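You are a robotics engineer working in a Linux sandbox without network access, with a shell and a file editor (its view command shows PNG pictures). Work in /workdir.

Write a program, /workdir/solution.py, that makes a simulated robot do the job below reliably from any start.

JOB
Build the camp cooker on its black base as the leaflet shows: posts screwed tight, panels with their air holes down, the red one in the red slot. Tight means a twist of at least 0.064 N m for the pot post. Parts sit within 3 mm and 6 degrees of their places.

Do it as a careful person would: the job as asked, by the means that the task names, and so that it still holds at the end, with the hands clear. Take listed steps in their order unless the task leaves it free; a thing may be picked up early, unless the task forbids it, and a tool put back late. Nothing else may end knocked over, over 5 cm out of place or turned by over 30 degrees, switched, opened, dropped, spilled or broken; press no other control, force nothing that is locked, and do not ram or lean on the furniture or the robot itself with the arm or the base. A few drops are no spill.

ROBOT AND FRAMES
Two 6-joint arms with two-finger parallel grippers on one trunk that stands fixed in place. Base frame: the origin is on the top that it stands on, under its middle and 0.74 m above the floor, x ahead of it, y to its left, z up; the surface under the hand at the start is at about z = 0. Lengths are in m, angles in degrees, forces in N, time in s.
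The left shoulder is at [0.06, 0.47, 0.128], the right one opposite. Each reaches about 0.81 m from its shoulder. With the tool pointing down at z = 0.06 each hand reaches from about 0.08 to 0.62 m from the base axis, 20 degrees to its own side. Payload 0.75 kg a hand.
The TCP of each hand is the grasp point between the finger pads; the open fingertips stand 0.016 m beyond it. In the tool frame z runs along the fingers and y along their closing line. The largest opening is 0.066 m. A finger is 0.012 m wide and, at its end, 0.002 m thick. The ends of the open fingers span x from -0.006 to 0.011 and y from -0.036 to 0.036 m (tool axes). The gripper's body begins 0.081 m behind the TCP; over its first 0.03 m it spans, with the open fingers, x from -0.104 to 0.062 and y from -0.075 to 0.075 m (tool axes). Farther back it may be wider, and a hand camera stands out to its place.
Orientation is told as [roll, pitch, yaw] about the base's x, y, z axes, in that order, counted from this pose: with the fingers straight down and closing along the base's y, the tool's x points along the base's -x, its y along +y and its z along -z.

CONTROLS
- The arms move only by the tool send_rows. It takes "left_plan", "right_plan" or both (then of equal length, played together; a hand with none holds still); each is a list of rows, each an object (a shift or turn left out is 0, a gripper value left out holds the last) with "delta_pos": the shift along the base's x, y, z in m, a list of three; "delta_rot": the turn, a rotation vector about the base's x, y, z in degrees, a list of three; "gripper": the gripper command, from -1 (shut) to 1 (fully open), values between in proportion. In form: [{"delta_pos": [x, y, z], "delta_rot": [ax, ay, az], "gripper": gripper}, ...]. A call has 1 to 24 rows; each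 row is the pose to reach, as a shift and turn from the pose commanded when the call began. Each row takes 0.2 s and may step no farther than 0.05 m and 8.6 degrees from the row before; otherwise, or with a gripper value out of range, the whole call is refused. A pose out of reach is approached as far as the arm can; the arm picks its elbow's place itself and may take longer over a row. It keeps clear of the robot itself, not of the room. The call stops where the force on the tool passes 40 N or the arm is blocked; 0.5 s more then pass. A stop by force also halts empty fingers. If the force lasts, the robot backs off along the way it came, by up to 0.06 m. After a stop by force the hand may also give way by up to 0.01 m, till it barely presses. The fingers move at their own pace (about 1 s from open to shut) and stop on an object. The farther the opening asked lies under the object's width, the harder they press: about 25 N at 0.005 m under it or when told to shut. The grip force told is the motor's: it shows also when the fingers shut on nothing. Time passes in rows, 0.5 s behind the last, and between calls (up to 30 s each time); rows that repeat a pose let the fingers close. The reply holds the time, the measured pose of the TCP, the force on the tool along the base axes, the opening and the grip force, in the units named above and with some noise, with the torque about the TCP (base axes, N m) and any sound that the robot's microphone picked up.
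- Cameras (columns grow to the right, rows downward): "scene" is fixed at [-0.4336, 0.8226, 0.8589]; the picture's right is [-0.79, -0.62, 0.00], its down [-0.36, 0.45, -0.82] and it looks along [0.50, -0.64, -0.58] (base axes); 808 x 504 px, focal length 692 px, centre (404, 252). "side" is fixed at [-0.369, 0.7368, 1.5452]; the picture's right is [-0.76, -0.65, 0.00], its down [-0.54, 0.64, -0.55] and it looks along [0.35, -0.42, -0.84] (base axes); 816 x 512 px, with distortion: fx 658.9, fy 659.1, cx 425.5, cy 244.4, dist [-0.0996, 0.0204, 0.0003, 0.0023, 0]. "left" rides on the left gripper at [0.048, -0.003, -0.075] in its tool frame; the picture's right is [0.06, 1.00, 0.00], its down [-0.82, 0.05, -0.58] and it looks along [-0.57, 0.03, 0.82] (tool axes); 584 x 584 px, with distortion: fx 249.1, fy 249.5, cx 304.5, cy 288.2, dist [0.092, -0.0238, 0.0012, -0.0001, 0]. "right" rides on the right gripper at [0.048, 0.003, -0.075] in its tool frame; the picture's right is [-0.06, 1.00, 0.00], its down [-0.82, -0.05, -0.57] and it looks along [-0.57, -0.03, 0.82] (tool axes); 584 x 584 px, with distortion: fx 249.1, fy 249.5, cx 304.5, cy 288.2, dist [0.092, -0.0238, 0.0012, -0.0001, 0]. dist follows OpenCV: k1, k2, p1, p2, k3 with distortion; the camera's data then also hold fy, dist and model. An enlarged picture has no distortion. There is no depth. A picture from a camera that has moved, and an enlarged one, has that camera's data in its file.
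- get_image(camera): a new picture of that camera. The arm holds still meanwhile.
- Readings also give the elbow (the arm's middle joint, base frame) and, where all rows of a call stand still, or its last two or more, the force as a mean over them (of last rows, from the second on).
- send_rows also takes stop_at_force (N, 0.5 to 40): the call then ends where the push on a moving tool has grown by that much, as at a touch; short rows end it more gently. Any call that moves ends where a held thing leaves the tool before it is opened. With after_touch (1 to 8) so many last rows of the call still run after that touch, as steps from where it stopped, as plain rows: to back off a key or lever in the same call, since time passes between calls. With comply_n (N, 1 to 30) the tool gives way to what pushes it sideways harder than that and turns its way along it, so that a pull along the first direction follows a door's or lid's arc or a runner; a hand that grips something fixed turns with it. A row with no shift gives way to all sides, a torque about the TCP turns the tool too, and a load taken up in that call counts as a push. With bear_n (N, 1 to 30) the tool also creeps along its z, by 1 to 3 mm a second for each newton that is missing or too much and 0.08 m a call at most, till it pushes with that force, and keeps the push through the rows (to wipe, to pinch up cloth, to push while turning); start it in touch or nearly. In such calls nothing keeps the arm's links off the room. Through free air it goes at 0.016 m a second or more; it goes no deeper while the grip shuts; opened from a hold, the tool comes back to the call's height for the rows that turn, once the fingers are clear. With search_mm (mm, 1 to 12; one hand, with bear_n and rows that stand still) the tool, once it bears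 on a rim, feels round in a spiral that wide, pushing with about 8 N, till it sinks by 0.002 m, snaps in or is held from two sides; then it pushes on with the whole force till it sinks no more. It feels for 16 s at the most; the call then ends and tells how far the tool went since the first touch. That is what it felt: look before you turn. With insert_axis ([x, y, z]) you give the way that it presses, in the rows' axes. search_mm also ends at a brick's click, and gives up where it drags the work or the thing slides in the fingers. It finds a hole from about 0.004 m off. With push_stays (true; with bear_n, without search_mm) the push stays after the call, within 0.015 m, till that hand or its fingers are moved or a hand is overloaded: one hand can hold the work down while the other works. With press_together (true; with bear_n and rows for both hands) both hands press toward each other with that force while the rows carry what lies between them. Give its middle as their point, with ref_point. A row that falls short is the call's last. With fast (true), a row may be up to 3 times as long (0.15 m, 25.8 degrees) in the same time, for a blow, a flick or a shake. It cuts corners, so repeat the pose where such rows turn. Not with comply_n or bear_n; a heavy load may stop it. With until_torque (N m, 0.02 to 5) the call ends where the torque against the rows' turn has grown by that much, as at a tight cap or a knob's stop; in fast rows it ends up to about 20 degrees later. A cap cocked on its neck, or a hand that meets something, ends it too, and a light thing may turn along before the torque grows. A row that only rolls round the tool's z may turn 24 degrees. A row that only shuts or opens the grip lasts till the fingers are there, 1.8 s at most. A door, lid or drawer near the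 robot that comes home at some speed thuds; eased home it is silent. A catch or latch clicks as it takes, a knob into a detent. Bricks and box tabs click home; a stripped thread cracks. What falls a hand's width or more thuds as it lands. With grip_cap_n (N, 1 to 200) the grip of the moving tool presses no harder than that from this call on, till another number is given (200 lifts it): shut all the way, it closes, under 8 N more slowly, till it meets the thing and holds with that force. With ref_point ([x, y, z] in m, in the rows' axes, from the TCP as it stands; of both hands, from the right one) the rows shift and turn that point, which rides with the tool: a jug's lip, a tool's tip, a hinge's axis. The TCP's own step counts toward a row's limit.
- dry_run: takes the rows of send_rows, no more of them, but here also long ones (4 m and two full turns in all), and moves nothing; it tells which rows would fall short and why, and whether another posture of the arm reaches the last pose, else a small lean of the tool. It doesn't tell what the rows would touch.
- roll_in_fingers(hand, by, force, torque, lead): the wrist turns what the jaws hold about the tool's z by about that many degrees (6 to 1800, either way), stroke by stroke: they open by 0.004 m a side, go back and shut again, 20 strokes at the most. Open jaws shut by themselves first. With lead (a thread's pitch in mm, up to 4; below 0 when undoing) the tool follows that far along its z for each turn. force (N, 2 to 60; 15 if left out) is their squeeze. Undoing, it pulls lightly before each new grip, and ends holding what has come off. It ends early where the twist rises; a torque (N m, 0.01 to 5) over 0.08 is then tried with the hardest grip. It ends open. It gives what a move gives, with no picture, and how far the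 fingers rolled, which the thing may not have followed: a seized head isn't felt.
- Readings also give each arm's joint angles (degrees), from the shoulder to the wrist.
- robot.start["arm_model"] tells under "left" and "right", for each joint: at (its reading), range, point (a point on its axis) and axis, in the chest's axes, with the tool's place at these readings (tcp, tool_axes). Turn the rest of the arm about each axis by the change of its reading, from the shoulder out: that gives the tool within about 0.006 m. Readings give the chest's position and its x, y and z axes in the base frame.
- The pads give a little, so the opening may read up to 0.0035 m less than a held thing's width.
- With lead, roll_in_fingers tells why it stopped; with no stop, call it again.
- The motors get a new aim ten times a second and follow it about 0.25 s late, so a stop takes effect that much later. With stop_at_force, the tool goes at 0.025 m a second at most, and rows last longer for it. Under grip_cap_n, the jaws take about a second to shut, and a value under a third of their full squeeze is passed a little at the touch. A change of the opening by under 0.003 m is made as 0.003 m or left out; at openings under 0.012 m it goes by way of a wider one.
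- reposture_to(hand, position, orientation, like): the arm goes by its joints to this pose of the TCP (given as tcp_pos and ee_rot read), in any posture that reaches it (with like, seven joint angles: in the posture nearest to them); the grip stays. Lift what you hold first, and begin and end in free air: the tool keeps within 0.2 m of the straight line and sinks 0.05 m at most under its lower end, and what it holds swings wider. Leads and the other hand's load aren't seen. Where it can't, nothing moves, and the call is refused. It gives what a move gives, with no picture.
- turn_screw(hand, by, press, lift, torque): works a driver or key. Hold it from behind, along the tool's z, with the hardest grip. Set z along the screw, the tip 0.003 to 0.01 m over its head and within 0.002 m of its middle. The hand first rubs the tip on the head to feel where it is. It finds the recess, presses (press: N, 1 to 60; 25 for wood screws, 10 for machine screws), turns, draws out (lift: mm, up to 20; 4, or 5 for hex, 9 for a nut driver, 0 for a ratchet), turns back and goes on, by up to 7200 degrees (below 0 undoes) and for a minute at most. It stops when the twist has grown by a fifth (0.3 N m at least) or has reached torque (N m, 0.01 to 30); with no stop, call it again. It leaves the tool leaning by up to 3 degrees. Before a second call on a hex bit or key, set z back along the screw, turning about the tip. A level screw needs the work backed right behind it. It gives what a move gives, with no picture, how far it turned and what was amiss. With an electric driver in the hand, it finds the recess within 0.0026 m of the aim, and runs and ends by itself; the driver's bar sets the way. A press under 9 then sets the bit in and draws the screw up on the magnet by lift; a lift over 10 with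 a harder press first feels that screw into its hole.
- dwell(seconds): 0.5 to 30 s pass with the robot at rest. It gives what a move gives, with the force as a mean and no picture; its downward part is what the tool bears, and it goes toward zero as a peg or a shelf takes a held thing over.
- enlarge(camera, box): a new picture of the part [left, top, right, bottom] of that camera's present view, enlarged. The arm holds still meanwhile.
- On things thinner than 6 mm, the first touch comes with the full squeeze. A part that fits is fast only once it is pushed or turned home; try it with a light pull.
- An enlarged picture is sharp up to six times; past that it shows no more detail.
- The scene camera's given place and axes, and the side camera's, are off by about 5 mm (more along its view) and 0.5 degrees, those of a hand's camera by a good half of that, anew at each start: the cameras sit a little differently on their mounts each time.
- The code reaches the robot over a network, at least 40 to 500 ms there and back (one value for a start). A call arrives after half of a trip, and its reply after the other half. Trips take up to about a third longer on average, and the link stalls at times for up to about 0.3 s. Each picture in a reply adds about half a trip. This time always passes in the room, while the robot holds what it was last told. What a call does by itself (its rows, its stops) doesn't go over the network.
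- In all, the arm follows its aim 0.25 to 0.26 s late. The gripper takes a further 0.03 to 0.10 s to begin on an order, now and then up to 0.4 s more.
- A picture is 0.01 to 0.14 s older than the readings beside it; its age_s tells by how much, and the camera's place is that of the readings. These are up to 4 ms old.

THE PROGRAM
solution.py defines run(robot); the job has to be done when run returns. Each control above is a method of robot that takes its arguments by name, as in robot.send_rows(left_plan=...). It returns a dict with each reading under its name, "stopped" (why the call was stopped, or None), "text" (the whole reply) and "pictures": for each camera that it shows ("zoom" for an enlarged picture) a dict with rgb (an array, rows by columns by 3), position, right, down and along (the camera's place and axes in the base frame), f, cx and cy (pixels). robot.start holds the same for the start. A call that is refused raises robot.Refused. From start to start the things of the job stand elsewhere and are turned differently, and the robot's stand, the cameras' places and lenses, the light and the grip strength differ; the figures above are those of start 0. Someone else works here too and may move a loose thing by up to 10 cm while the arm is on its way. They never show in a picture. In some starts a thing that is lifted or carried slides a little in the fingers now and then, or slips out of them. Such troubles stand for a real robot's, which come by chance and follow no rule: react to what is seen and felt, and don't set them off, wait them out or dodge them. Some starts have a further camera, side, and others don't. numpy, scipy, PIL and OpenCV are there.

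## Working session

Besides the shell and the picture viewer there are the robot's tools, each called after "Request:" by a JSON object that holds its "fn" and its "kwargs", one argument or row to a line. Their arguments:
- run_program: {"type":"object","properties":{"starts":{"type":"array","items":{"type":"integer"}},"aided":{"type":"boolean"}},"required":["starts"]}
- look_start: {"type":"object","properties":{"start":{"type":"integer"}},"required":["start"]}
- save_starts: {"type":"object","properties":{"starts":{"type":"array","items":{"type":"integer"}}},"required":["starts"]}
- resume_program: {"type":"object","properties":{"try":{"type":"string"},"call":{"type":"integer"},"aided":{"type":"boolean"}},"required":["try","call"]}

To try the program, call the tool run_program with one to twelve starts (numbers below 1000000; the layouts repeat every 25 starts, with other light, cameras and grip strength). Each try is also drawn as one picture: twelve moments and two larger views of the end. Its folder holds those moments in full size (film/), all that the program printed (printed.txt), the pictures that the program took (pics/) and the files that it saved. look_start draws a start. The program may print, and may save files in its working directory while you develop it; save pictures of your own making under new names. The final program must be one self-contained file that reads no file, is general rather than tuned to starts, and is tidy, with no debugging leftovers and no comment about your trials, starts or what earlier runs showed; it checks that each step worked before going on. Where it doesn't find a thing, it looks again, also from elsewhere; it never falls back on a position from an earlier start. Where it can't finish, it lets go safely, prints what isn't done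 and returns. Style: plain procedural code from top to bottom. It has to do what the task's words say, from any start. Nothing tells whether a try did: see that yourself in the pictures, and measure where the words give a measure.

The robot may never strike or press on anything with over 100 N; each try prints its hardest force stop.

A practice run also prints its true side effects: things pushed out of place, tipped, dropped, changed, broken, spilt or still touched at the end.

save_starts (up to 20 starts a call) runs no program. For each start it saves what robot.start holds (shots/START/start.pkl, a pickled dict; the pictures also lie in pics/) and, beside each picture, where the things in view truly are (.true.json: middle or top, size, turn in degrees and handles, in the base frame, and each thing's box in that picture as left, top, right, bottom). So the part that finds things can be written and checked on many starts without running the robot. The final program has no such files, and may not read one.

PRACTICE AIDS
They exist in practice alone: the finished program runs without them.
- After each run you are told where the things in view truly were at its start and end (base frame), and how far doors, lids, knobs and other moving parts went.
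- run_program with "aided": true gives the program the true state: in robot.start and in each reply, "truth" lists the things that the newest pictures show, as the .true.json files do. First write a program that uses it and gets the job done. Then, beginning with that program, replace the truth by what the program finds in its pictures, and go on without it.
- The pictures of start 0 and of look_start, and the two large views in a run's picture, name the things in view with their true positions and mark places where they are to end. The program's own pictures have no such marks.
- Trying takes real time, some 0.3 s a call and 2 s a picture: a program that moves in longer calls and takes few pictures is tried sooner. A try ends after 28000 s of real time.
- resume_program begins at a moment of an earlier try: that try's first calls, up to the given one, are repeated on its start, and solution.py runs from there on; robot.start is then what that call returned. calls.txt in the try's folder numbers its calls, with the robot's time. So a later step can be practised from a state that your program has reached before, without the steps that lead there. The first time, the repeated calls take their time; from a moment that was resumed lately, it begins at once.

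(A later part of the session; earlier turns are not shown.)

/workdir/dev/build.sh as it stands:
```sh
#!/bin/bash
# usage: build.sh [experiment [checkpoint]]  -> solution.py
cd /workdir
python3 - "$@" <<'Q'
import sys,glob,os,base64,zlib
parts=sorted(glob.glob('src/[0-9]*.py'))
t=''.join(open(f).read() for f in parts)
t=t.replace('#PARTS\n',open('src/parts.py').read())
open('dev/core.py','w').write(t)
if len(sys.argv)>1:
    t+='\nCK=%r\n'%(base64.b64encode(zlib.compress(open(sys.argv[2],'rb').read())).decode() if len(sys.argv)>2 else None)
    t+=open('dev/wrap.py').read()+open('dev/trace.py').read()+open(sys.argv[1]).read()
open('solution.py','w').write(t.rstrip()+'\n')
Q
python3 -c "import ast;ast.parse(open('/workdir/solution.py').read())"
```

```bash
cd /workdir && dev/build.sh && sed -n 1,420p solution.py
```

```text
"""Builds the camp cooker with two soft arms, guided by the hand cameras."""
import itertools
from types import SimpleNamespace

import cv2
import numpy as np
from numpy.linalg import inv, norm
from scipy.spatial import ConvexHull
from scipy.spatial.transform import Rotation

MM = 0.001
DEG = np.pi / 180
FINGERS_DOWN = np.diag([-1.0, 1.0, -1.0])
JOINTS = [0, 1, 3, 4, 5, 6]
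WIDEST = 0.066
EMPTY = 0.00025
TIP = 0.0166
PAD = np.array([0.003, 0, 0.010])
CAMERA = np.array([0.048, 0, -0.075])
BODY = np.array(list(itertools.product(np.linspace(-0.104, 0.08, 8), np.linspace(-0.075, 0.075, 6), (-0.081, -0.14))))
MAT = 0.009
TRUNK = 0.05

cell = SimpleNamespace()
dice = np.random.default_rng(0)


class Trouble(Exception):
    """A step did not work."""


class Lost(Trouble):
    """A part is not where it was: somebody has moved it, or it has slipped out of the fingers."""


# ---------------------------------------------------------------- geometry


def turn(vector):
    """Rotation matrix of a rotation vector."""
    return cv2.Rodrigues(np.array(vector, float))[0]


def frame(rotation=None, origin=(0, 0, 0)):
    pose = np.eye(4)
    pose[:3, 3] = origin
    if rotation is not None:
        pose[:3, :3] = rotation
    return pose


def shift(x=0.0, y=0.0, z=0.0):
    return frame(origin=(x, y, z))


def spin(angle):
    """A turn about z."""
    return frame(turn([0, 0, angle]))


def twist(six):
    return frame(turn(six[3:]), six[:3])


def untwist(pose):
    return np.r_[pose[:3, 3], Rotation.from_matrix(pose[:3, :3]).as_rotvec()]


def gap(pose, goal):
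    """Shift and turn, about the world's axes, that lead from pose to goal."""
    return np.r_[goal[:3, 3] - pose[:3, 3], Rotation.from_matrix(goal[:3, :3] @ pose[:3, :3].T).as_rotvec()]


def apply(pose, points):
    return np.asarray(points) @ pose[:3, :3].T + pose[:3, 3]


def unit(vector):
    return vector / (norm(vector, axis=-1, keepdims=True) + 1e-12)


def wrap(angle, period=2 * np.pi):
    return (angle + period / 2) % period - period / 2


def bearing(vector):
    return np.arctan2(vector[1], vector[0])


def tilt_of(pose):
    return np.arccos(np.clip(pose[2, 2], -1, 1))


def spread(*values):
    """Six standard deviations from millimetres and degrees, given as (shift, turn) or all six."""
    values = np.repeat(values, 6 // len(values))
    return values * [MM, MM, MM, DEG, DEG, DEG]


def righted(pose, axis=(0, 0, 1)):
    """The pose turned the shortest way, about its origin, so that its z lies along the axis."""
    cross = np.cross(pose[:3, 2], axis)
    angle = np.arctan2(norm(cross), pose[:3, 2] @ axis)
    return frame(turn(unit(cross) * angle) @ pose[:3, :3], pose[:3, 3])


def hand_pose(point, heading, lean=0.0, bank=0.0):
    """Fingers down, the camera looking toward the heading; lean swings the fingertips that way."""
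    return frame(turn([0, 0, heading]) @ turn([0, -lean, 0]) @ turn([bank, 0, 0]) @ FINGERS_DOWN, point)


def jacobian(function, x):
    value = function(x)
    return value, np.array([(function(x + 1e-5 * e) - value) / 1e-5 for e in np.eye(len(x))]).T


# ---------------------------------------------------------------- the arms

# Unknowns of an arm: its stand (6), joint zeros (6), sag under weight (6), camera mount (6).
UNKNOWN_SPREAD = np.r_[spread(4, 4, 4, 0.8, 0.8, 1.0), np.array([1.5, 1, 1, 3, 3, 4]) * DEG,
                       np.array([0.001, 0.15, 0.25, 0.8, 0.8, 0.001]) * DEG, spread(3, 0.25)]
# How far a motor's aim has to lead its joint before the joint moves.
STICTION = np.array([0.25, 0.62, 0.3, 0.05, 0.03, 0.2]) * DEG
# How far a joint hangs behind its motor's aim for each newton metre of weight.
DROOP = np.array([0, 0.18, 0.13, 0.8, 0.8, 0]) * DEG


def reported_tool(reading, hand):
    rotation = Rotation.from_euler("xyz", reading[hand + "_ee_rot"], degrees=True).as_matrix()
    return frame(rotation @ FINGERS_DOWN, reading[hand + "_tcp_pos"])


def reported_camera(picture):
    axes = Rotation.from_matrix(np.c_[picture["right"], picture["down"], picture["along"]])
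    return frame(axes.as_matrix(), picture["position"])


def new_arm(start, hand):
    model = start["arm_model"][hand]
    chest = np.array(start["chest position"])
    tool_axes = Rotation.from_matrix(np.array(model["tool_axes"]).T).as_matrix()
    arm = SimpleNamespace(
        hand=hand, zero=np.radians(model["at"])[JOINTS], limits=np.radians(model["range"])[JOINTS],
        points=np.array(model["point"])[JOINTS] + chest, axes=unit(np.array(model["axis"])[JOINTS]),
        tool_at_zero=frame(tool_axes, model["tcp"] + chest), unknowns=np.zeros(24), sightings=[],
        doubt=UNKNOWN_SPREAD.copy(), squares=0.05 * np.eye(6), products=np.zeros((6, 2)), mount_seen=None,
        mount=inv(reported_tool(start, hand)) @ reported_camera(start["pictures"][hand]))
    arm.shoulder, arm.clockwise = arm.points[1], np.sign(arm.axes[5] @ tool_axes[:, 2])
    arm.joints, arm.lead, arm.bias = arm.zero.copy(), np.zeros(6), np.zeros(6)
    level = frame(FINGERS_DOWN, chain(arm, aim_for(arm, arm.joints))[0][:3, 3])
    arm.aim = solve_joints(arm, level, arm.joints, nominal=True)
    return arm


def chain(arm, joints):
    """Nominal tool pose, with every joint's axis and a point on it."""
    pose, axes, points = np.eye(4), [], []
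    for axis, point, angle in zip(arm.axes, arm.points, joints - arm.zero):
        axes.append(pose[:3, :3] @ axis)
        points.append(apply(pose, point))
        rotation = turn(axis * angle)
        pose = pose @ frame(rotation, point - rotation @ point)
    return pose @ arm.tool_at_zero, np.array(axes), np.array(points)


def motion_matrix(arm, joints, point=None):
    """Shift of a point riding on the tool, and the tool's turn, per turn of each joint."""
    pose, axes, points = chain(arm, joints)
    return np.r_[np.cross(axes, (pose[:3, 3] if point is None else point) - points).T, axes.T]


def weight_torques(arm, joints):
    pose, axes, points = chain(arm, joints)
    links = [(1, 8.0, (points[1] + points[2]) / 2), (2, 7.0, (points[2] + points[4]) / 2),
             (5, 9.0, apply(pose, [0, 0, -0.12]))]
    torques = np.zeros(6)
    for last, weight, centre in links:
        lever = centre - points
        torques[:last + 1] += (weight * (axes[:, 1] * lever[:, 0] - axes[:, 0] * lever[:, 1]))[:last + 1]
    return torques


def true_tool(arm, joints=None, unknowns=None, torques=None):
    """Where the tool really is at these motor angles."""
    joints = arm.joints if joints is None else joints
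    unknowns = arm.unknowns if unknowns is None else unknowns
    torques = weight_torques(arm, joints) if torques is None else torques
    stand = shift(*arm.shoulder) @ twist(unknowns[:6]) @ shift(*-arm.shoulder)
    return stand @ chain(arm, joints + unknowns[6:12] + unknowns[12:18] * torques)[0]


def true_mount(arm, unknowns=None):
    return twist((arm.unknowns if unknowns is None else unknowns)[18:]) @ arm.mount


def solve_joints(arm, goal, joints, nominal=False):
    """Motor angles that bring the tool to the goal, or None."""
    joints = np.array(joints, float)
    for _ in range(30):
        error = gap(chain(arm, joints)[0] if nominal else true_tool(arm, joints), goal)
        if np.abs(error).max() < 1e-5:
            return joints
        step = np.linalg.solve(motion_matrix(arm, joints), error)
        joints += step * min(1.0, 0.4 / np.abs(step).max())
    return None


def shoulder_room(arm, tool):
    """How far the gripper's body is from the arm's own shoulder and its pedestal."""
    offsets = apply(tool, BODY) - arm.shoulder
    return np.hypot(norm(offsets[:, :2], axis=1), np.maximum(offsets[:, 2], 0)).min()


def has_room(arm, joints, elbow):
    """Whether the joints are clear of their stops, elbow and wrist bent by so many degrees, and the arm free."""
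    low, high = arm.limits.T + np.array([[5, 45, elbow - 2, 5, 4, 6], [-5, -4, -15 - elbow / 2, -5, -4, -6]]) * DEG
    if joints is None or np.any(joints < low) or np.any(joints > high) or joints[4] < elbow * DEG:
        return False
    tool, _, points = chain(arm, joints)
    return abs(points[2, 1]) < abs(arm.shoulder[1]) + 0.115 and shoulder_room(arm, tool) > 0.055 + elbow * MM


def posture(arm, goal, elbow=19):
    """Motor angles for the goal, or None."""
    outward = bearing(goal[:3, 3] - goal[:3, 2] * 0.2 - arm.shoulder)
    guess = np.array([0, 20, 65, 0, 95, 0]) * DEG
    guess[0] = arm.zero[0] + arm.axes[0, 2] * wrap(outward - bearing(arm.points[4] - arm.shoulder))
    pose, axes, _ = chain(arm, guess)
    guess[5] = wrap(gap(pose, righted(goal, pose[:3, 2]))[3:] @ axes[5])
    joints = solve_joints(arm, goal, guess)
    if joints is not None:
        joints[5] = wrap(joints[5])
    return joints if has_room(arm, joints, elbow) else None


def take_reading(reading):
    """Notes a reply; the joints are taken from their own readings and the tool's pose together."""
    cell.reading = reading
    for arm in cell.arms:
        rough = np.radians(reading[arm.hand + "_joint angles"])[JOINTS]
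        weights = 1 / spread(0.07, 0.04)
        error = gap(chain(arm, rough)[0], reported_tool(reading, arm.hand))
        slopes = np.r_[weights[:, None] * motion_matrix(arm, rough), np.eye(6) / (0.06 * DEG)]
        arm.joints = rough + np.linalg.lstsq(slopes, np.r_[weights * error, np.zeros(6)], rcond=None)[0]
        arm.opening = reading[arm.hand + "_gripper_width"]
        arm.force = np.array(reading[arm.hand + "_contact_force"])


def aim_for(arm, joints):
    """What the motors have to be told for the joints to rest at these angles."""
    return joints - DROOP * weight_torques(arm, joints) + arm.lead + arm.bias


def send_path(arm, path, learn=1.0, **options):
    """Takes the joints along the path, leading each motor by its friction. Tells whether all rows ran."""
    aims, previous = [], arm.joints
    for joints in path:
        arm.lead = np.clip(arm.lead + STICTION * (joints - previous) / (0.04 * DEG), -STICTION, STICTION)
        aims.append(aim_for(arm, joints))
        previous = joints
    for first in range(0, len(aims), 24):
        origin, batch = chain(arm, arm.aim)[0], aims[first:first + 24]
        steps = [gap(origin, chain(arm, aim)[0]) for aim in batch]
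        rows = [{"delta_pos": s[:3].tolist(), "delta_rot": np.degrees(s[3:]).tolist()} for s in steps]
        reading = cell.robot.send_rows(**{arm.hand + "_plan": rows}, **options)
        take_reading(reading)
        arm.aim = batch[-1]
        if reading["stopped"] or "out of reach" in reading["text"]:
            resume_aim(arm, reading["stopped"] or "")
            return False
    arm.bias = arm.bias + learn * (path[-1] - arm.joints)
    return True


def resume_aim(arm, why):
    """Works out where a call that ended early has left the motors' aim."""
    if "measured" in why:
        arm.lead, arm.bias = STICTION * [0, 1, -1, 0, 0, 0], np.zeros(6)
    arm.aim = aim_for(arm, arm.joints)
    if "left the tool" in why:
        raise Lost("a part slipped out of the %s hand" % arm.hand)


def straight_path(arm, start, goal, pace):
    """Motor angles along as straight a line of the tool as the arm allows, eased at both ends."""
    poses = [chain(arm, start + (goal - start) * t)[0] for t in np.linspace(0, 1, 5)]
    length, swing = sum(norm(gap(a, b).reshape(2, 3), axis=1) for a, b in zip(poses, poses[1:]))
    count = int(1.6 * max(length / pace, swing / (7 * DEG))) + 2
    shares = 0.5 - 0.5 * np.cos(np.pi * np.arange(1, count + 1) / count)
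    curved = start + (goal - start) * shares[:, None]
    for straightness in (1, 0.6, 0.3):
        path = []
        for t, joints in zip(shares, curved):
            pose = chain(arm, joints)[0]
            pose[:3, 3] += straightness * (poses[0][:3, 3] * (1 - t) + poses[-1][:3, 3] * t - pose[:3, 3])
            path.append(solve_joints(arm, pose, joints, nominal=True))
        if all(has_room(arm, joints, 16) for joints in path):
            return path
    return list(curved)


def travel(arm, *goals, pace=0.04):
    """Moves through the poses in free air, to within some millimetres."""
    path = [arm.joints]
    for goal in goals:
        joints = posture(arm, goal)
        if joints is None:
            raise Trouble("the %s hand cannot reach %s" % (arm.hand, goal[:3, 3].round(3)))
        path += straight_path(arm, path[-1], joints, pace)
    if not send_path(arm, path[1:]):
        raise Trouble("the %s hand was stopped on its way" % arm.hand)


def settle(arm, goal, point=PAD, within=1.2 * MM, tries=3):
    """Nudges the tool onto the goal in free air; a point riding on it counts most. The wrist does the finest part."""
    weights = np.array([1, 1, 0.5, 0.06, 0.06, 0.04])
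    for _ in range(tries):
        error = gap(true_tool(arm) @ shift(*point), goal @ shift(*point))
        if not within < norm(weights * error) < 0.015:
            break
        motion = motion_matrix(arm, arm.joints, apply(chain(arm, arm.joints)[0], point))
        step = np.linalg.solve(motion, error)
        free = np.abs(step) > np.array([0.08, 0.12, 0.12, 0, 0, 0]) * DEG
        step[~free] = 0
        step[free] = np.linalg.lstsq(weights[:, None] * motion[:, free], weights * error, rcond=None)[0]
        send_path(arm, [arm.joints + step * share for share in (0.6, 1)], np.array([1, 1, 1, 0.6, 0.5, 0.8]) * free)


def creep(arm, goal, learn=1.0, pace=0.005, **options):
    """A slow, straight move near things. Tells whether it ran to its end."""
    joints = solve_joints(arm, goal, arm.joints)
    if not has_room(arm, joints, 14):
        raise Trouble("the %s hand cannot reach %s" % (arm.hand, goal[:3, 3].round(3)))
    return send_path(arm, straight_path(arm, arm.joints, joints, pace), learn, **options)


def set_opening(arm, width, **options):
    """Opens or shuts the fingers and waits for them."""
    row = {"gripper": float(np.clip(2 * width / WIDEST - 1, -1, 1))}
    take_reading(cell.robot.send_rows(**{arm.hand + "_plan": [row, row, row]}, **options))


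# ---------------------------------------------------------------- shapes
# An edge sample is a row: point (3), direction (3), and which side is brighter (+1, -1, or 0 for either).


def line(start, end, count, bright=0):
    start, end = np.array(start, float), np.array(end, float)
    points = start + (end - start) * ((np.arange(count) + 0.5) / count)[:, None]
    return np.c_[points, np.tile(unit(end - start), (count, 1)), np.full(count, bright)]


def circle(radius, z, count, centre=(0, 0), bright=0):
    a = 2 * np.pi * (np.arange(count) + 0.5) / count
    return np.c_[centre[0] + radius * np.cos(a), centre[1] + radius * np.sin(a), np.full(count, z),
                 -np.sin(a), np.cos(a), np.zeros(count), np.full(count, bright)]


def moved(pose, edges):
    return np.c_[apply(pose, edges[:, :3]), edges[:, 3:6] @ pose[:3, :3].T, edges[:, 6]]


def flanks(low, high, eye, count):
    """The two outline lines of a cone, given by (radius, z) at its ends, as seen from the eye."""
    radius_at_eye = low[0] + (high[0] - low[0]) * (eye[2] - low[1]) / (high[1] - low[1])
    cosine = radius_at_eye / (np.hypot(eye[0], eye[1]) + 1e-9)
    if abs(cosine) >= 0.97:
        return np.zeros((0, 7))
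    angles = bearing(eye) + np.array([1, -1]) * np.arccos(cosine)
    return np.concatenate([line(*[(r * np.cos(a), r * np.sin(a), z) for r, z in (low, high)], count) for a in angles])


def behind_hull(planes, points, eye):
    """Which points a convex solid hides from the eye."""
    height, rate = points @ planes[:, :3].T + planes[:, 3], (eye - points) @ planes[:, :3].T
    crossing = -height / np.where(np.abs(rate) < 1e-12, 1e-12, rate)
    enters = np.where(rate < 0, crossing, 0).max(1)
    leaves = np.where(rate >= 0, crossing, 1).min(1)
    return np.maximum(enters, 0.004) < leaves


def behind_lathe(profile, points, eye):
    """Which points a surface of revolution, given as (radius, z) corners, hides from the eye."""
    ray = eye - points
    hidden = np.zeros(len(points), bool)
    for (r0, z0), (r1, z1) in zip(profile[:-1], profile[1:]):
        if abs(z1 - z0) < 1e-9:
            t = (z0 - points[:, 2]) / (ray[:, 2] + 1e-12)
            radius = norm(points[:, :2] + t[:, None] * ray[:, :2], axis=1)
            hidden |= (t > 0.004) & (t < 1) & (radius > min(r0, r1)) & (radius < max(r0, r1))
            continue
        slope = (r1 - r0) / (z1 - z0)
        radius, growth = r0 + slope * (points[:, 2] - z0), slope * ray[:, 2]
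        a = (ray[:, :2] ** 2).sum(1) - growth ** 2 + 1e-15
        b = (points[:, :2] * ray[:, :2]).sum(1) - radius * growth
        square = b * b - a * ((points[:, :2] ** 2).sum(1) - radius ** 2)
        for side in (1, -1):
            t = (-b + side * np.sqrt(np.abs(square))) / a
            z = points[:, 2] + t * ray[:, 2]
            hidden |= (square > 1e-13) & (t > 0.004) & (t < 1) & (z > min(z0, z1)) & (z < max(z0, z1))
    return hidden


def shape(name, edges, profile=(), cones=(), hulls=(), handle=()):
    """A thing's marked edges, the cones and handle whose outlines show, and the solids that hide what lies behind."""
    edges, handle = np.concatenate(edges), np.reshape(handle, (-1, 3)) * MM
    return SimpleNamespace(name=name, edges=edges, handle=handle, points=np.r_[edges[:, :3], handle],
                           profile=np.array(profile) * MM, cones=np.array(cones) * MM,
                           hulls=[np.unique(ConvexHull(hull).equations.round(7), axis=0) for hull in hulls])


def hidden_by(thing, pose, points, eye):
    points, eye = apply(inv(pose), points), apply(inv(pose), eye)
    hidden = behind_lathe(thing.profile, points, eye)
    for planes in thing.hulls:
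        hidden |= behind_hull(planes, points, eye)
    return hidden


def own_edges(thing, eye):
```

```bash
cd /workdir && sed -n 421,890p solution.py
```

```text
    """The edge samples of a thing that show from an eye given in the thing's frame."""
    outline = [flanks(low, high, eye, max(3, int((high[1] - low[1]) / 0.003))) for low, high in thing.cones]
    for a, b in zip(thing.handle, thing.handle[1:]):
        aside = HANDLE_RADIUS * unit(np.cross(b - a, eye - a))
        outline += [line(a + aside, b + aside, 4), line(a - aside, b - aside, 4)]
    edges = np.concatenate([thing.edges] + outline)
    return edges[~hidden_by(thing, np.eye(4), edges[:, :3], eye)]


def finger_shape(side):
    """One finger, its pad at y = 0."""
    def at(*corners):
        return np.array(corners) * [MM, side * MM, MM]
    edges = [line(*at((7.5, 0.22, 16.63), (-1.0, 0.18, 16.59)), 10, -side),
             line(*at((8.29, 3.12, 16), (17.0, 21.3, -26.7)), 15, side),
             line(*at((-1.54, 0.18, 16.59), (-25.16, 6.82, -47.8)), 18, -side)]
    wedge = at((10.5, 0.6, 17.2), (-2.2, 0.6, 17.2), (10.5, 4, 17.2), (-2.2, 4, 17.2),
               (26, 5.5, -45), (-29, 6, -55), (22, 30, -42), (-29, 30, -55))
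    root = at((29, 5.5, -45), (29, 38, -45), (36, 6, -56), (36, 38, -56), (-29, 6, -50), (-29, 38, -50),
              (25, 6, -80), (25, 60, -80), (-29, 6, -80), (-29, 60, -80))
    return shape("finger", edges, hulls=[wedge, root])


def base_shape():
    """The base, its red slot toward -x: the bright tops of the slots, the pan's seat and the studs."""
    edges = [circle(0.03400, 0.0149, 48, bright=-1), circle(0.03685, 0.0149, 48, bright=1)]
    for k in range(6):
        slot = [line((x, -0.037, 0.022), (x, 0.037, 0.022), 14, bright)
                for x, bright in ((0.07234, -1), (0.07463, 1), (0.08139, -1), (0.08362, 1))]
        if k != 3:
            slot += [line((0.074, side * y, 0.022), (0.083, side * y, 0.022), 3, side * bright)
                     for y, bright in ((0.04057, 1), (0.04186, -1)) for side in (1, -1)]
        edges.append(moved(spin(k * 60 * DEG), np.concatenate(slot)))
    edges += [circle(0.002, 0.019, 8, spin(k * 120 * DEG)[:2, 0] * STUD_RADIUS, 1) for k in range(3)]
    return shape("base", edges)


HANDLE_RADIUS = 0.0028
STUD_RADIUS = 0.047
SLOT_RADIUS = 0.078
PLATE = 0.010
FINGERS = {side: finger_shape(side) for side in (1, -1)}
BASE = base_shape()


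def lathe(name, circles, profile, cones, handle=()):
    """A round part from its marked circles (radius, z, samples), its cross-section and its outlined cones, in mm."""
    edges = [circle(r * MM, z * MM, count) for r, z, count in circles]
    return shape(name, edges, profile, cones, handle=handle)


def ring_shape():
    edges, tabs = [circle(0.056, 0.0038, 60), circle(0.028, 0.0038, 40)], []
    for k in range(3):
        edges.append(circle(0.0037, 0.0038, 14, spin(k * 120 * DEG)[:2, 0] * STUD_RADIUS))
        tab = [line((x, -0.01, 0.022), (x, 0.01, 0.022), 6) for x in (0.0505, 0.0531)]
        tab += [line((x, y, 0.005), (x, y, 0.021), 4) for x in (0.0505, 0.0531) for y in (-0.01, 0.01)]
        place = spin((60 + k * 120) * DEG)
        edges.append(moved(place, np.concatenate(tab)))
        tabs.append(apply(place, [(x, y, z) for x in (0.0506, 0.053) for y in (-0.0099, 0.0099) for z in (0, 0.0219)]))
    return shape("ring", edges, [(28.1, 3.7), (55.9, 3.7)], hulls=tabs)


def panel_shape(name, height):
    """A panel in its xz plane. Seen edge-on it is placed by the short edges across its corners, so these weigh much."""
    outline = np.array([(-38, 0, 0), (-38, 0, height - 5), (-33, 0, height),
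                        (33, 0, height), (38, 0, height - 5), (38, 0, 0)]) * MM
    half = np.array([0, MM, 0])
    edges = [line(a + side * half, b + side * half, count)
             for a, b, count in zip(outline, outline[1:], (8, 2, 14, 2, 8)) for side in (1, -1)]
    edges += [line(corner - 0.6 * half, corner + 0.6 * half, 8) for corner in outline]
    core = (outline - [0, 0, height * MM / 2]) * 0.997 + [0, 0, height * MM / 2]
    return shape(name, edges, hulls=[np.r_[core - 0.9 * half, core + 0.9 * half]])


POST = lathe("post", [(7.45, 0, 19), (7.45, 11, 19), (7.27, 70, 19), (1.8, 83, 13)],
             [(0, 0), (7.35, 0), (7.35, 69.5), (7.17, 69.9), (2.9, 69.9), (2.9, 80), (1.7, 82.9), (0, 82.9)],
             [((7.45, 0), (7.45, 69.5)), ((3, 70), (3, 80))])
PAN = lathe("pan", [(33.6, 2.4, 45), (33.6, 16, 45), (32.3, 16, 44), (32.3, 2.4, 44)],
            [(0, 2.3), (33.5, 2.3), (33.5, 15.9), (32.4, 15.9), (32.4, 2.3)], [((33.6, 2.4), (33.6, 16))])
STOVE = lathe("stove", [(29.2, 5.5, 41), (29.2, 25.3, 41), (23.5, 43.8, 35), (19.1, 39, 31)],
              [(0, 0), (25, 0), (29.1, 5.5), (29.1, 25.3), (28, 31), (22, 41), (22.5, 43.5), (21.9, 43.5),
               (19.4, 38.9), (0, 38.9)], [((29.2, 5.5), (29.2, 25.3))])
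COVER = lathe("cover", [(18.5, 1.9, 30), (6, 1.9, 18), (5.35, 17, 17)],
              [(0, 0), (18.4, 0), (18.4, 1.8), (5.9, 1.8), (5.9, 16), (0, 16)], [((6, 1.9), (6, 16))])
RING = ring_shape()
TALL_PANEL = panel_shape("tall panel", 85)
RED_PANEL = panel_shape("red panel", 45)
POT = lathe("pot", [(40.9, 2, 52), (41, 70, 53), (39.74, 70, 51)],
            [(0, 1.9), (40.8, 1.9), (40.9, 69.9), (39.84, 69.9), (39.84, 1.9)], [((40.9, 2), (41, 70))],
            [(-43, 0, 59), (-55.5, 0, 59), (-62.7, 0, 56.8), (-65.8, 0, 51.5), (-65.8, 0, 28.5), (-62.7, 0, 23.2),
             (-55.5, 0, 21), (-43, 0, 21)])
LID = lathe("lid", [(42.9, 10, 100), (7.6, 13.5, 18), (8.75, 29.8, 20)],
            [(0, 0), (38, 0), (38, 8), (42.8, 8), (42.8, 9.9), (7.5, 13.4), (8.65, 29.7), (0, 29.7)],
            [((7.6, 13.5), (8.75, 29.8))])

# ---------------------------------------------------------------- seeing


def pixels(view, points):
    """Picture coordinates of points given in the camera's frame."""
    depth = np.maximum(points[..., 2], 1e-3)
    x, y = points[..., 0] / depth, points[..., 1] / depth
    if view.dist is not None:
        k1, k2, p1, p2, k3 = view.dist
        r = np.minimum(x * x + y * y, 3.0)
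        grow = 1 + r * (k1 + r * (k2 + r * k3))
        x, y = x * grow + 2 * p1 * x * y + p2 * (r + 2 * x * x), y * grow + p1 * (r + 2 * y * y) + 2 * p2 * x * y
    return np.stack([view.fx * x + view.cx, view.fy * y + view.cy], -1)


def in_picture(view, spots, margin=4):
    return np.all((spots > margin) & (spots < np.array(view.image.shape[1::-1]) - 1 - margin), axis=-1)


def sample(image, spots, border=cv2.BORDER_CONSTANT):
    spots = np.clip(spots, -9999, 9999).astype(np.float32)
    return cv2.remap(image, spots[..., 0], spots[..., 1], cv2.INTER_LINEAR, borderMode=border)


def redness(view, points):
    colour = np.median(sample(view.image, pixels(view, apply(inv(view.camera), points))[None])[0], 0)
    return (colour[0] - colour[1]) / (colour[0] + 20)


def tool_in_picture(arm, picture):
    """The tool's reading at the time of a picture; the offsets of the camera's given place are learnt on the way."""
    tool = reported_camera(picture) @ inv(arm.mount)
    slopes = np.c_[np.eye(3), tool[:3, :3]]
    arm.squares += slopes.T @ slopes
    arm.products += slopes.T @ gap(tool, reported_tool(cell.reading, arm.hand)).reshape(2, 3).T
    move, swing = (slopes @ np.linalg.solve(arm.squares, arm.products)).T
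    return frame(turn(swing) @ tool[:3, :3], tool[:3, 3] + move)


def make_view(arm, picture):
    exact = solve_joints(arm, tool_in_picture(arm, picture), arm.joints, nominal=True)
    arm.joints = arm.joints if exact is None else exact
    view = SimpleNamespace(
        arm=arm, joints=arm.joints.copy(), opening=arm.opening, slopes={},
        image=cv2.GaussianBlur(picture["rgb"].astype(np.float32), (0, 0), 0.7), dist=picture.get("dist"),
        fx=picture["f"], fy=picture.get("fy", picture["f"]), cx=picture["cx"] - 0.5, cy=picture["cy"] - 0.5)
    place_view(view)
    return view


def place_view(view):
    view.tool = true_tool(view.arm, view.joints)
    view.camera = view.tool @ true_mount(view.arm)


def look(arm, points=None, margin=12):
    """A picture from the hand's camera, enlarged round the points if they are given."""
    if points is not None:
        points = apply(inv(true_tool(arm) @ true_mount(arm)), points)
        spots = pixels(arm.lens, points)
        size = arm.lens.image.shape[0]
        low, high = np.clip(spots.min(0) - margin, 0, size), np.clip(spots.max(0) + margin, 0, size)
        half = max((high - low).max() / 2, size / 11, arm.lens.fx * 0.048 / norm(points.mean(0)))
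        if half < 0.45 * size:
            centre = np.clip((low + high) / 2, half, size - half)
            box = np.r_[centre - half, centre + half].tolist()
            return make_view(arm, cell.robot.enlarge(camera=arm.hand, box=box)["pictures"]["zoom"])
    return make_view(arm, cell.robot.get_image(camera=arm.hand)["pictures"][arm.hand])


def in_the_way(view, points, thing, pose):
    """Which world points on a thing at this pose are hidden by the fingers or by the other parts."""
    others = [(FINGERS[side], view.tool @ shift(y=side * view.opening / 2)) for side in (1, -1)]
    for part in cell.parts:
        place = pose_of(part)
        if place is not None and (part.thing is not thing or norm(place[:3, 3] - pose[:3, 3]) > 0.025):
            others.append((part.thing, place))
    hidden = np.zeros(len(points), bool)
    for other, place in others:
        hidden |= hidden_by(other, place, points, view.camera[:3, 3])
    return hidden


def pose_of(part):
    """A part's pose in the world, whether it lies loose, is held or sits on the base; None if it is not known."""
    if part.pose is None or part.carrier is None:
        return part.pose
    return (cell.base if part.carrier == "base" else true_tool(getattr(cell, part.carrier))) @ part.pose


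def floor_under(point):
    return MAT + PLATE * (norm((point - cell.base[:3, 3])[:2]) < 0.095)


def showing(view, thing, pose):
    """The edge samples of a thing at this pose that the view should show."""
    edges = own_edges(thing, apply(inv(pose), view.camera[:3, 3]))
    points = apply(pose, edges[:, :3])
    seen = in_picture(view, pixels(view, apply(inv(view.camera), points)))
    if thing.name != "finger":
        seen &= ~in_the_way(view, points, thing, pose)
    if thing.name.endswith("panel") and tilt_of(pose) < 30 * DEG:
        seen &= points[:, 2] > floor_under(pose[:3, 3]) + 0.013
    return edges[seen]


def handle_blues(views, pose):
    """How blue the views are where the handle of the pot at this pose should show clear of the pot."""
    loop, blues = POT.handle[1:-1], []
    points = apply(pose, np.linspace(loop[:-1], loop[1:], 4).reshape(-1, 3))
    for view in views:
        eye, spots = view.camera[:3, 3], pixels(view, apply(inv(view.camera), points))
        covered = in_the_way(view, points, POT, pose) | hidden_by(POT, pose, 3 * points - 2 * eye, eye)
        red, _, blue = sample(view.image, spots[None])[0].T
        blues.append(((blue - red) / (blue + red + 20))[in_picture(view, spots) & ~covered])
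    return np.concatenate(blues)


def edge_spots(view, poses, edges):
    """Places and normals in the picture of edge samples, for one pose or a stack of poses."""
    to_camera = inv(view.camera) @ poses
    axes = np.swapaxes(to_camera[..., :3, :3], -1, -2)
    points = edges[:, :3] @ axes + to_camera[..., None, :3, 3]
    spots = pixels(view, points)
    along = unit(pixels(view, points + 1e-4 * edges[:, 3:6] @ axes) - spots)
    return spots, np.stack([along[..., 1], -along[..., 0]], -1)


def nearest_edges(view, spots, normals, bright, reach):
    """How far along each normal the picture has an edge; NaN where it has none."""
    steps = np.arange(-reach - 1, reach + 1.01, 0.5)
    across = spots[:, None] + steps[:, None] * normals[:, None]
    along = (normals[:, ::-1] * [-1.5, 1.5])[:, None]
    profile = sum(sample(view.image, across + k * along, cv2.BORDER_REPLICATE) for k in (-1, 0, 1)) / 3
    change, steps = profile[:, 2:] - profile[:, :-2], steps[1:-1]
    strength = np.sqrt((change ** 2).mean(2)) * (bright[:, None] * change.mean(2) >= 0)
    before, here, after = strength[:, :-2], strength[:, 1:-1], strength[:, 2:]
    peaks = (here >= after) & (here > before) & (here > 2.5)
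    merit = peaks * np.sqrt(here) * np.exp(-1.4 * (steps[1:-1] / reach) ** 2)
    best = np.arange(len(spots)), merit.argmax(1)
    refined = 0.25 * (before[best] - after[best]) / np.minimum(before[best] - 2 * here[best] + after[best], -1e-6)
    return np.where(merit[best] > 0, steps[1:-1][best[1]] + refined, np.nan)


def fit_pose(views, thing, pose, doubt, reaches=(8, 5, 3, 2), prior=None, pivot=np.eye(4)):
    """Draws a thing's edges onto those in the views. doubt is the spread round the prior, in the pivot's axes."""
    anchor, back = (pose if prior is None else prior) @ pivot, inv(pivot)
    x, information = untwist(inv(anchor) @ pose @ pivot), np.diag(doubt ** -2.0)
    misses, expected = np.zeros(0), 0
    for reach in reaches:
        pose, matches, expected = anchor @ twist(x) @ back, [], 0
        for view in views:
            edges = showing(view, thing, pose)
            expected += len(edges)
            if len(edges):
                spots, normals = edge_spots(view, pose, edges)
                offsets = nearest_edges(view, spots, normals, edges[:, 6], reach)
                found = np.isfinite(offsets)
                matches.append((view, edges[found, :3], (spots + offsets[:, None] * normals)[found], normals[found]))
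        if sum(len(match[1]) for match in matches) < 6:
            return SimpleNamespace(pose=pose, share=0.0, count=0, covariance=np.diag(doubt ** 2))

        def errors(y):
            trial = anchor @ twist(y) @ back
            return np.concatenate([((pixels(view, apply(inv(view.camera) @ trial, points)) - goals) * normals).sum(1)
                                   for view, points, goals, normals in matches])
        misses, slopes = jacobian(errors, x)
        step = np.zeros(6)
        for scale in np.geomspace(reach, max(0.5, reach / 6), 6):
            weights = 1 / (1 + ((misses + slopes @ step) / scale) ** 2) ** 2
            information = slopes.T @ (slopes * weights[:, None]) + np.diag(doubt ** -2.0)
            step = -np.linalg.solve(information, slopes.T @ (weights * misses) + x / doubt ** 2)
        x, misses = x + step, misses + slopes @ step
    pose, count = anchor @ twist(x) @ back, int((np.abs(misses) < 0.6 * reaches[-1]).sum())
    return SimpleNamespace(pose=pose, share=count / expected, count=count, covariance=inv(information))


def slope_map(view, blur):
    """Per pixel, the colour slope of the channel that changes most, levelled off toward length one."""
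    if blur not in view.slopes:
        image = cv2.GaussianBlur(view.image, (0, 0), blur)
        dx, dy = cv2.Sobel(image, cv2.CV_32F, 1, 0) * blur / 8, cv2.Sobel(image, cv2.CV_32F, 0, 1) * blur / 8
        channel = (dx * dx + dy * dy).argmax(2)[..., None]
        slope = np.dstack([np.take_along_axis(d, channel, 2) for d in (dx, dy)])
        view.slopes[blur] = slope / (norm(slope, axis=2, keepdims=True) + 5)
    return view.slopes[blur]


def agreement(view, poses, edges, blur):
    """For each of a stack of poses, how well the picture's slopes cross the edges (0 to 1)."""
    spots, normals = edge_spots(view, poses, edges)
    slopes = sample(slope_map(view, blur), spots)
    crossing = (slopes * normals).sum(-1)
    either = np.abs(crossing) - np.abs((slopes * normals[..., ::-1] * [1, -1]).sum(-1))
    return np.where(edges[:, 6] == 0, either, crossing * edges[:, 6]).mean(-1)


def search_pose(views, thing, pose, span, blur=1.5, tries=2000, pivot=np.eye(4)):
    """The pose within the span, in the pivot's axes, whose edges agree best with the views."""
    shown = [(view, showing(view, thing, pose)) for view in views]
    shown = [(view, moved(inv(pivot), edges[::len(edges) // 130 + 1])) for view, edges in shown if len(edges)]
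    trials = np.r_[np.zeros((1, 6)), dice.uniform(-1, 1, (tries, 6)) * span]
    for scatter in (0.2, 0.12, 0.07, 0.04, 0.02, 0.0):
        poses = np.tile(np.eye(4), (len(trials), 1, 1))
        poses[:, :3, :3], poses[:, :3, 3] = Rotation.from_rotvec(trials[:, 3:]).as_matrix(), trials[:, :3]
        merit = sum((len(edges) * agreement(view, pose @ pivot @ poses, edges, blur) for view, edges in shown),
                    np.zeros(len(trials)))
        best = trials[np.argsort(-merit, kind="stable")[:15]]
        trials = np.r_[best, np.repeat(best, 30, 0) + dice.normal(size=(450, 6)) * span * scatter]
    return pose @ pivot @ twist(best[0]) @ inv(pivot)


# ---------------------------------------------------------------- calibration


def recalibrate(arm):
    """Fits the arm's unknowns to its sightings of the base and of its fingers; the first arm also places the base."""
    def base_at(x):
        return cell.base @ shift(*x[24:26]) @ spin(x[26]) if len(x) > 24 else cell.base

    def errors(x):
        mount, base = true_mount(arm, x[:24]), base_at(x)
        parts = [x[:24] / arm.doubt, untwist(inv(arm.mount_seen.pose) @ arm.mount @ inv(mount)) @ arm.mount_seen.weight]
        for seen in arm.sightings:
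            camera = true_tool(arm, seen.joints, x[:24], seen.torques) @ mount
            miss = untwist(inv(seen.base) @ inv(camera) @ base) @ seen.weight
            parts.append(miss / (1 + miss @ miss / 60) ** 0.25 if len(arm.sightings) > 4 else miss)
        return np.concatenate(parts)
    x = np.r_[arm.unknowns, np.zeros(3 if arm.sightings and not cell.anchored else 0)]
    for _ in range(15):
        values, slopes = jacobian(errors, x)
        step = np.linalg.lstsq(slopes, values, rcond=None)[0]
        x = x - step
        if np.abs(step).max() < 1e-4:
            break
    arm.unknowns, cell.base = x[:24], base_at(x)


def weight_of(fit, floor):
    return np.linalg.cholesky(inv(fit.covariance + np.diag(floor ** 2)))


def sight_fingers(arm):
    """The best fit of the hand's own fingers, seen at two openings, in the tool's frame."""
    views, results = [], []
    for width in (0.03, WIDEST):
        set_opening(arm, width)
        set_opening(arm, width)
        view = look(arm, apply(true_tool(arm), [(0, y, z) for y in (-0.04, 0.04) for z in (-0.015, 0.03)]))
        view.camera = arm.mount
        edges = [moved(shift(y=side * width / 2), FINGERS[side].edges) for side in (1, -1)]
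        views.append((view, shape("finger", edges)))
    for (first, outline), blur in itertools.product(views, (2.5, 1.5)):
        pose, total = search_pose([first], outline, np.eye(4), spread(10, 7, 14, 0, 0, 0), blur, 5000), 0
        for view, fingers in views:
            fit = fit_pose([view], fingers, pose, spread(3, 0.25), prior=np.eye(4))
            pose, total = fit.pose, total + fit.share
        results.append((total, fit))
    return max(results, key=lambda result: result[0])[1]


def calibrate_mount(arm):
    """Finds how the camera sits on the hand; where the fingers show badly it tries against another background."""
    side = np.sign(arm.shoulder[1])
    for x, y in ((0.25, 0.2), (0.38, 0.2), (0.3, 0.36)):
        fit = sight_fingers(arm)
        if fit.share > 0.75:
            arm.mount_seen = SimpleNamespace(pose=fit.pose, weight=weight_of(fit, spread(0.15, 0.02)))
            return recalibrate(arm)
        travel(arm, hand_pose((x, y * side, 0.22), -side * 30 * DEG))
    raise Trouble("the %s camera does not show its fingers" % arm.hand)


def top_view(view, centre, z, half, step=MM):
    """The picture as it would look from straight above on the plane at height z; rows run along x."""
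    offsets = np.arange(-half, half + step / 2, step)
    x, y = np.meshgrid(centre[0] + offsets, centre[1] + offsets, indexing="ij")
    points = np.stack([x, y, np.full_like(x, z)], -1)
    return sample(view.image, pixels(view, apply(inv(view.camera), points))), points


def find_base(view):
    """The base anywhere under the camera, as this view's uncalibrated place has it; None if it is not there."""
    image, points = top_view(view, view.tool[:2, 3], MAT + 0.02, 0.3)
    ridges = cv2.morphologyEx(image.max(2), cv2.MORPH_TOPHAT, np.ones((7, 7), np.uint8))
    ridges = cv2.GaussianBlur(ridges / (ridges + 25), (0, 0), 1.5)
    candidates = []
    for angle in np.arange(-30, 30, 3) * DEG:
        pattern = np.zeros((201, 201), np.float32)
        marks = np.round(apply(spin(angle), BASE.edges[:, :3]) / MM).astype(int) + 100
        pattern[marks[:, 0], marks[:, 1]] = 1
        match = cv2.matchTemplate(ridges, cv2.GaussianBlur(pattern, (0, 0), 2.5), cv2.TM_CCOEFF)
        _, merit, _, (column, row) = cv2.minMaxLoc(match)
        candidates.append((merit, angle, row + 100, column + 100))
    _, angle, row, column = max(candidates)
    pose = shift(*points[row, column, :2], MAT) @ spin(angle)
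    pose = search_pose([view], BASE, pose, spread(8, 8, 16, 8, 8, 4), tries=6000)
    slot = line((-SLOT_RADIUS, -0.03, 0.02), (-SLOT_RADIUS, 0.03, 0.02), 20)[:, :3]
    reds = [redness(view, apply(pose @ spin(k * 60 * DEG), slot)) for k in range(6)]
    pose = pose @ spin(np.argmax(reds) * 60 * DEG)
    fit = fit_pose([view], BASE, pose, spread(10, 4), reaches=(4, 3, 2, 2))
    return fit if fit.share > 0.6 and fit.count > 150 and max(reds) > 0.25 else None


def note_sighting(view, fit):
    arm = view.arm
    arm.sightings.append(SimpleNamespace(joints=view.joints, torques=weight_torques(arm, view.joints),
                                         base=inv(view.camera) @ fit.pose, weight=weight_of(fit, spread(0.12, 0.04))))
    recalibrate(arm)
    place_view(view)


def base_outline():
    return apply(cell.base, circle(0.092, 0.02, 12)[:, :3])


def viewpoint(target, heading, distance, lean=0.0, bank=0.0):
    """A hand pose from which the target shows in the middle of the picture's free half."""
    pose = hand_pose((0, 0, 0), heading, lean, bank)
    return shift(*(target - apply(pose, CAMERA + [-0.1 * distance, 0, distance]))) @ pose


def within_reach(arm, pose, pivot, elbow=32):
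    """The pose, swung about the pivot toward the shoulder or away from it as little as the arm needs."""
    axis = np.cross([0, 0, 1], unit((pivot - arm.shoulder) * [1, 1, 0]))
    for angle in sorted(range(-50, 51, 2), key=abs):
        swung = shift(*pivot) @ frame(turn(axis * angle * DEG)) @ shift(*-pivot) @ pose
        if posture(arm, swung, elbow) is not None:
            return swung
    raise Trouble("the %s hand cannot reach %s" % (arm.hand, pivot.round(3)))


def locate_base(arm):
    """Looks for the base from above, and sets the world frame by it if that is not yet done."""
    side = np.sign(arm.shoulder[1])
    first = np.array([0.33, 0.0, MAT]) if cell.base is None else cell.base[:3, 3]
    for offset in ((0, 0), (0.03, 0.08 * side), (-0.06, 0), (0.06, 0), (0, -0.08 * side), (0, 0.18 * side)):
        target = first + np.r_[offset, 0]
        travel(arm, within_reach(arm, viewpoint(target, bearing(target - arm.shoulder), 0.32), target))
        view = look(arm)
        fit = find_base(view)
        if fit is not None:
            if cell.base is None:
                middle = apply(fit.pose, [0, 0, 0.02])
                cell.base = shift(middle[0], middle[1], MAT) @ spin(bearing(fit.pose[:3, 0]))
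            return note_sighting(view, fit)
    raise Trouble("the base was not found")


def calibrate_arm(arm):
    """Sights the base from several postures to learn where the hand really is."""
    if cell.anchored:
        arm.doubt[:6] = spread(15, 15, 4, 0.8, 0.8, 1.5)
    calibrate_mount(arm)
    locate_base(arm)
    side = np.sign(arm.shoulder[1])
    for heading, distance, lean, bank in ((0, 0.2, 10, 0), (60, 0.22, 0, 10), (120, 0.24, 0, 15), (30, 0.32, 40, 0),
                                          (-30, 0.3, 40, 0), (-60, 0.22, 5, -10), (-120, 0.24, 0, -15)):
        centre = apply(cell.base, [0, 0, 0.02])
        toward = bearing(centre - arm.shoulder) + side * heading * DEG
        pose = viewpoint(centre, toward, distance, lean * DEG, side * bank * DEG)
        travel(arm, within_reach(arm, pose, centre))
        view = look(arm, base_outline(), margin=25 if len(arm.sightings) < 4 else 8)
        span = spread(14, 14, 10, 3, 3, 3) / len(arm.sightings) ** 0.5
        guess = search_pose([view], BASE, cell.base, span, blur=2, tries=4000)
        fit = fit_pose([view], BASE, guess, spread(10, 4), reaches=(5, 3, 2, 2))
        if fit.share > 0.6:
            note_sighting(view, fit)
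    if len(arm.sightings) < 5:
        raise Trouble("the %s camera saw too little of the base" % arm.hand)
    cell.anchored = True


# ---------------------------------------------------------------- grips
```

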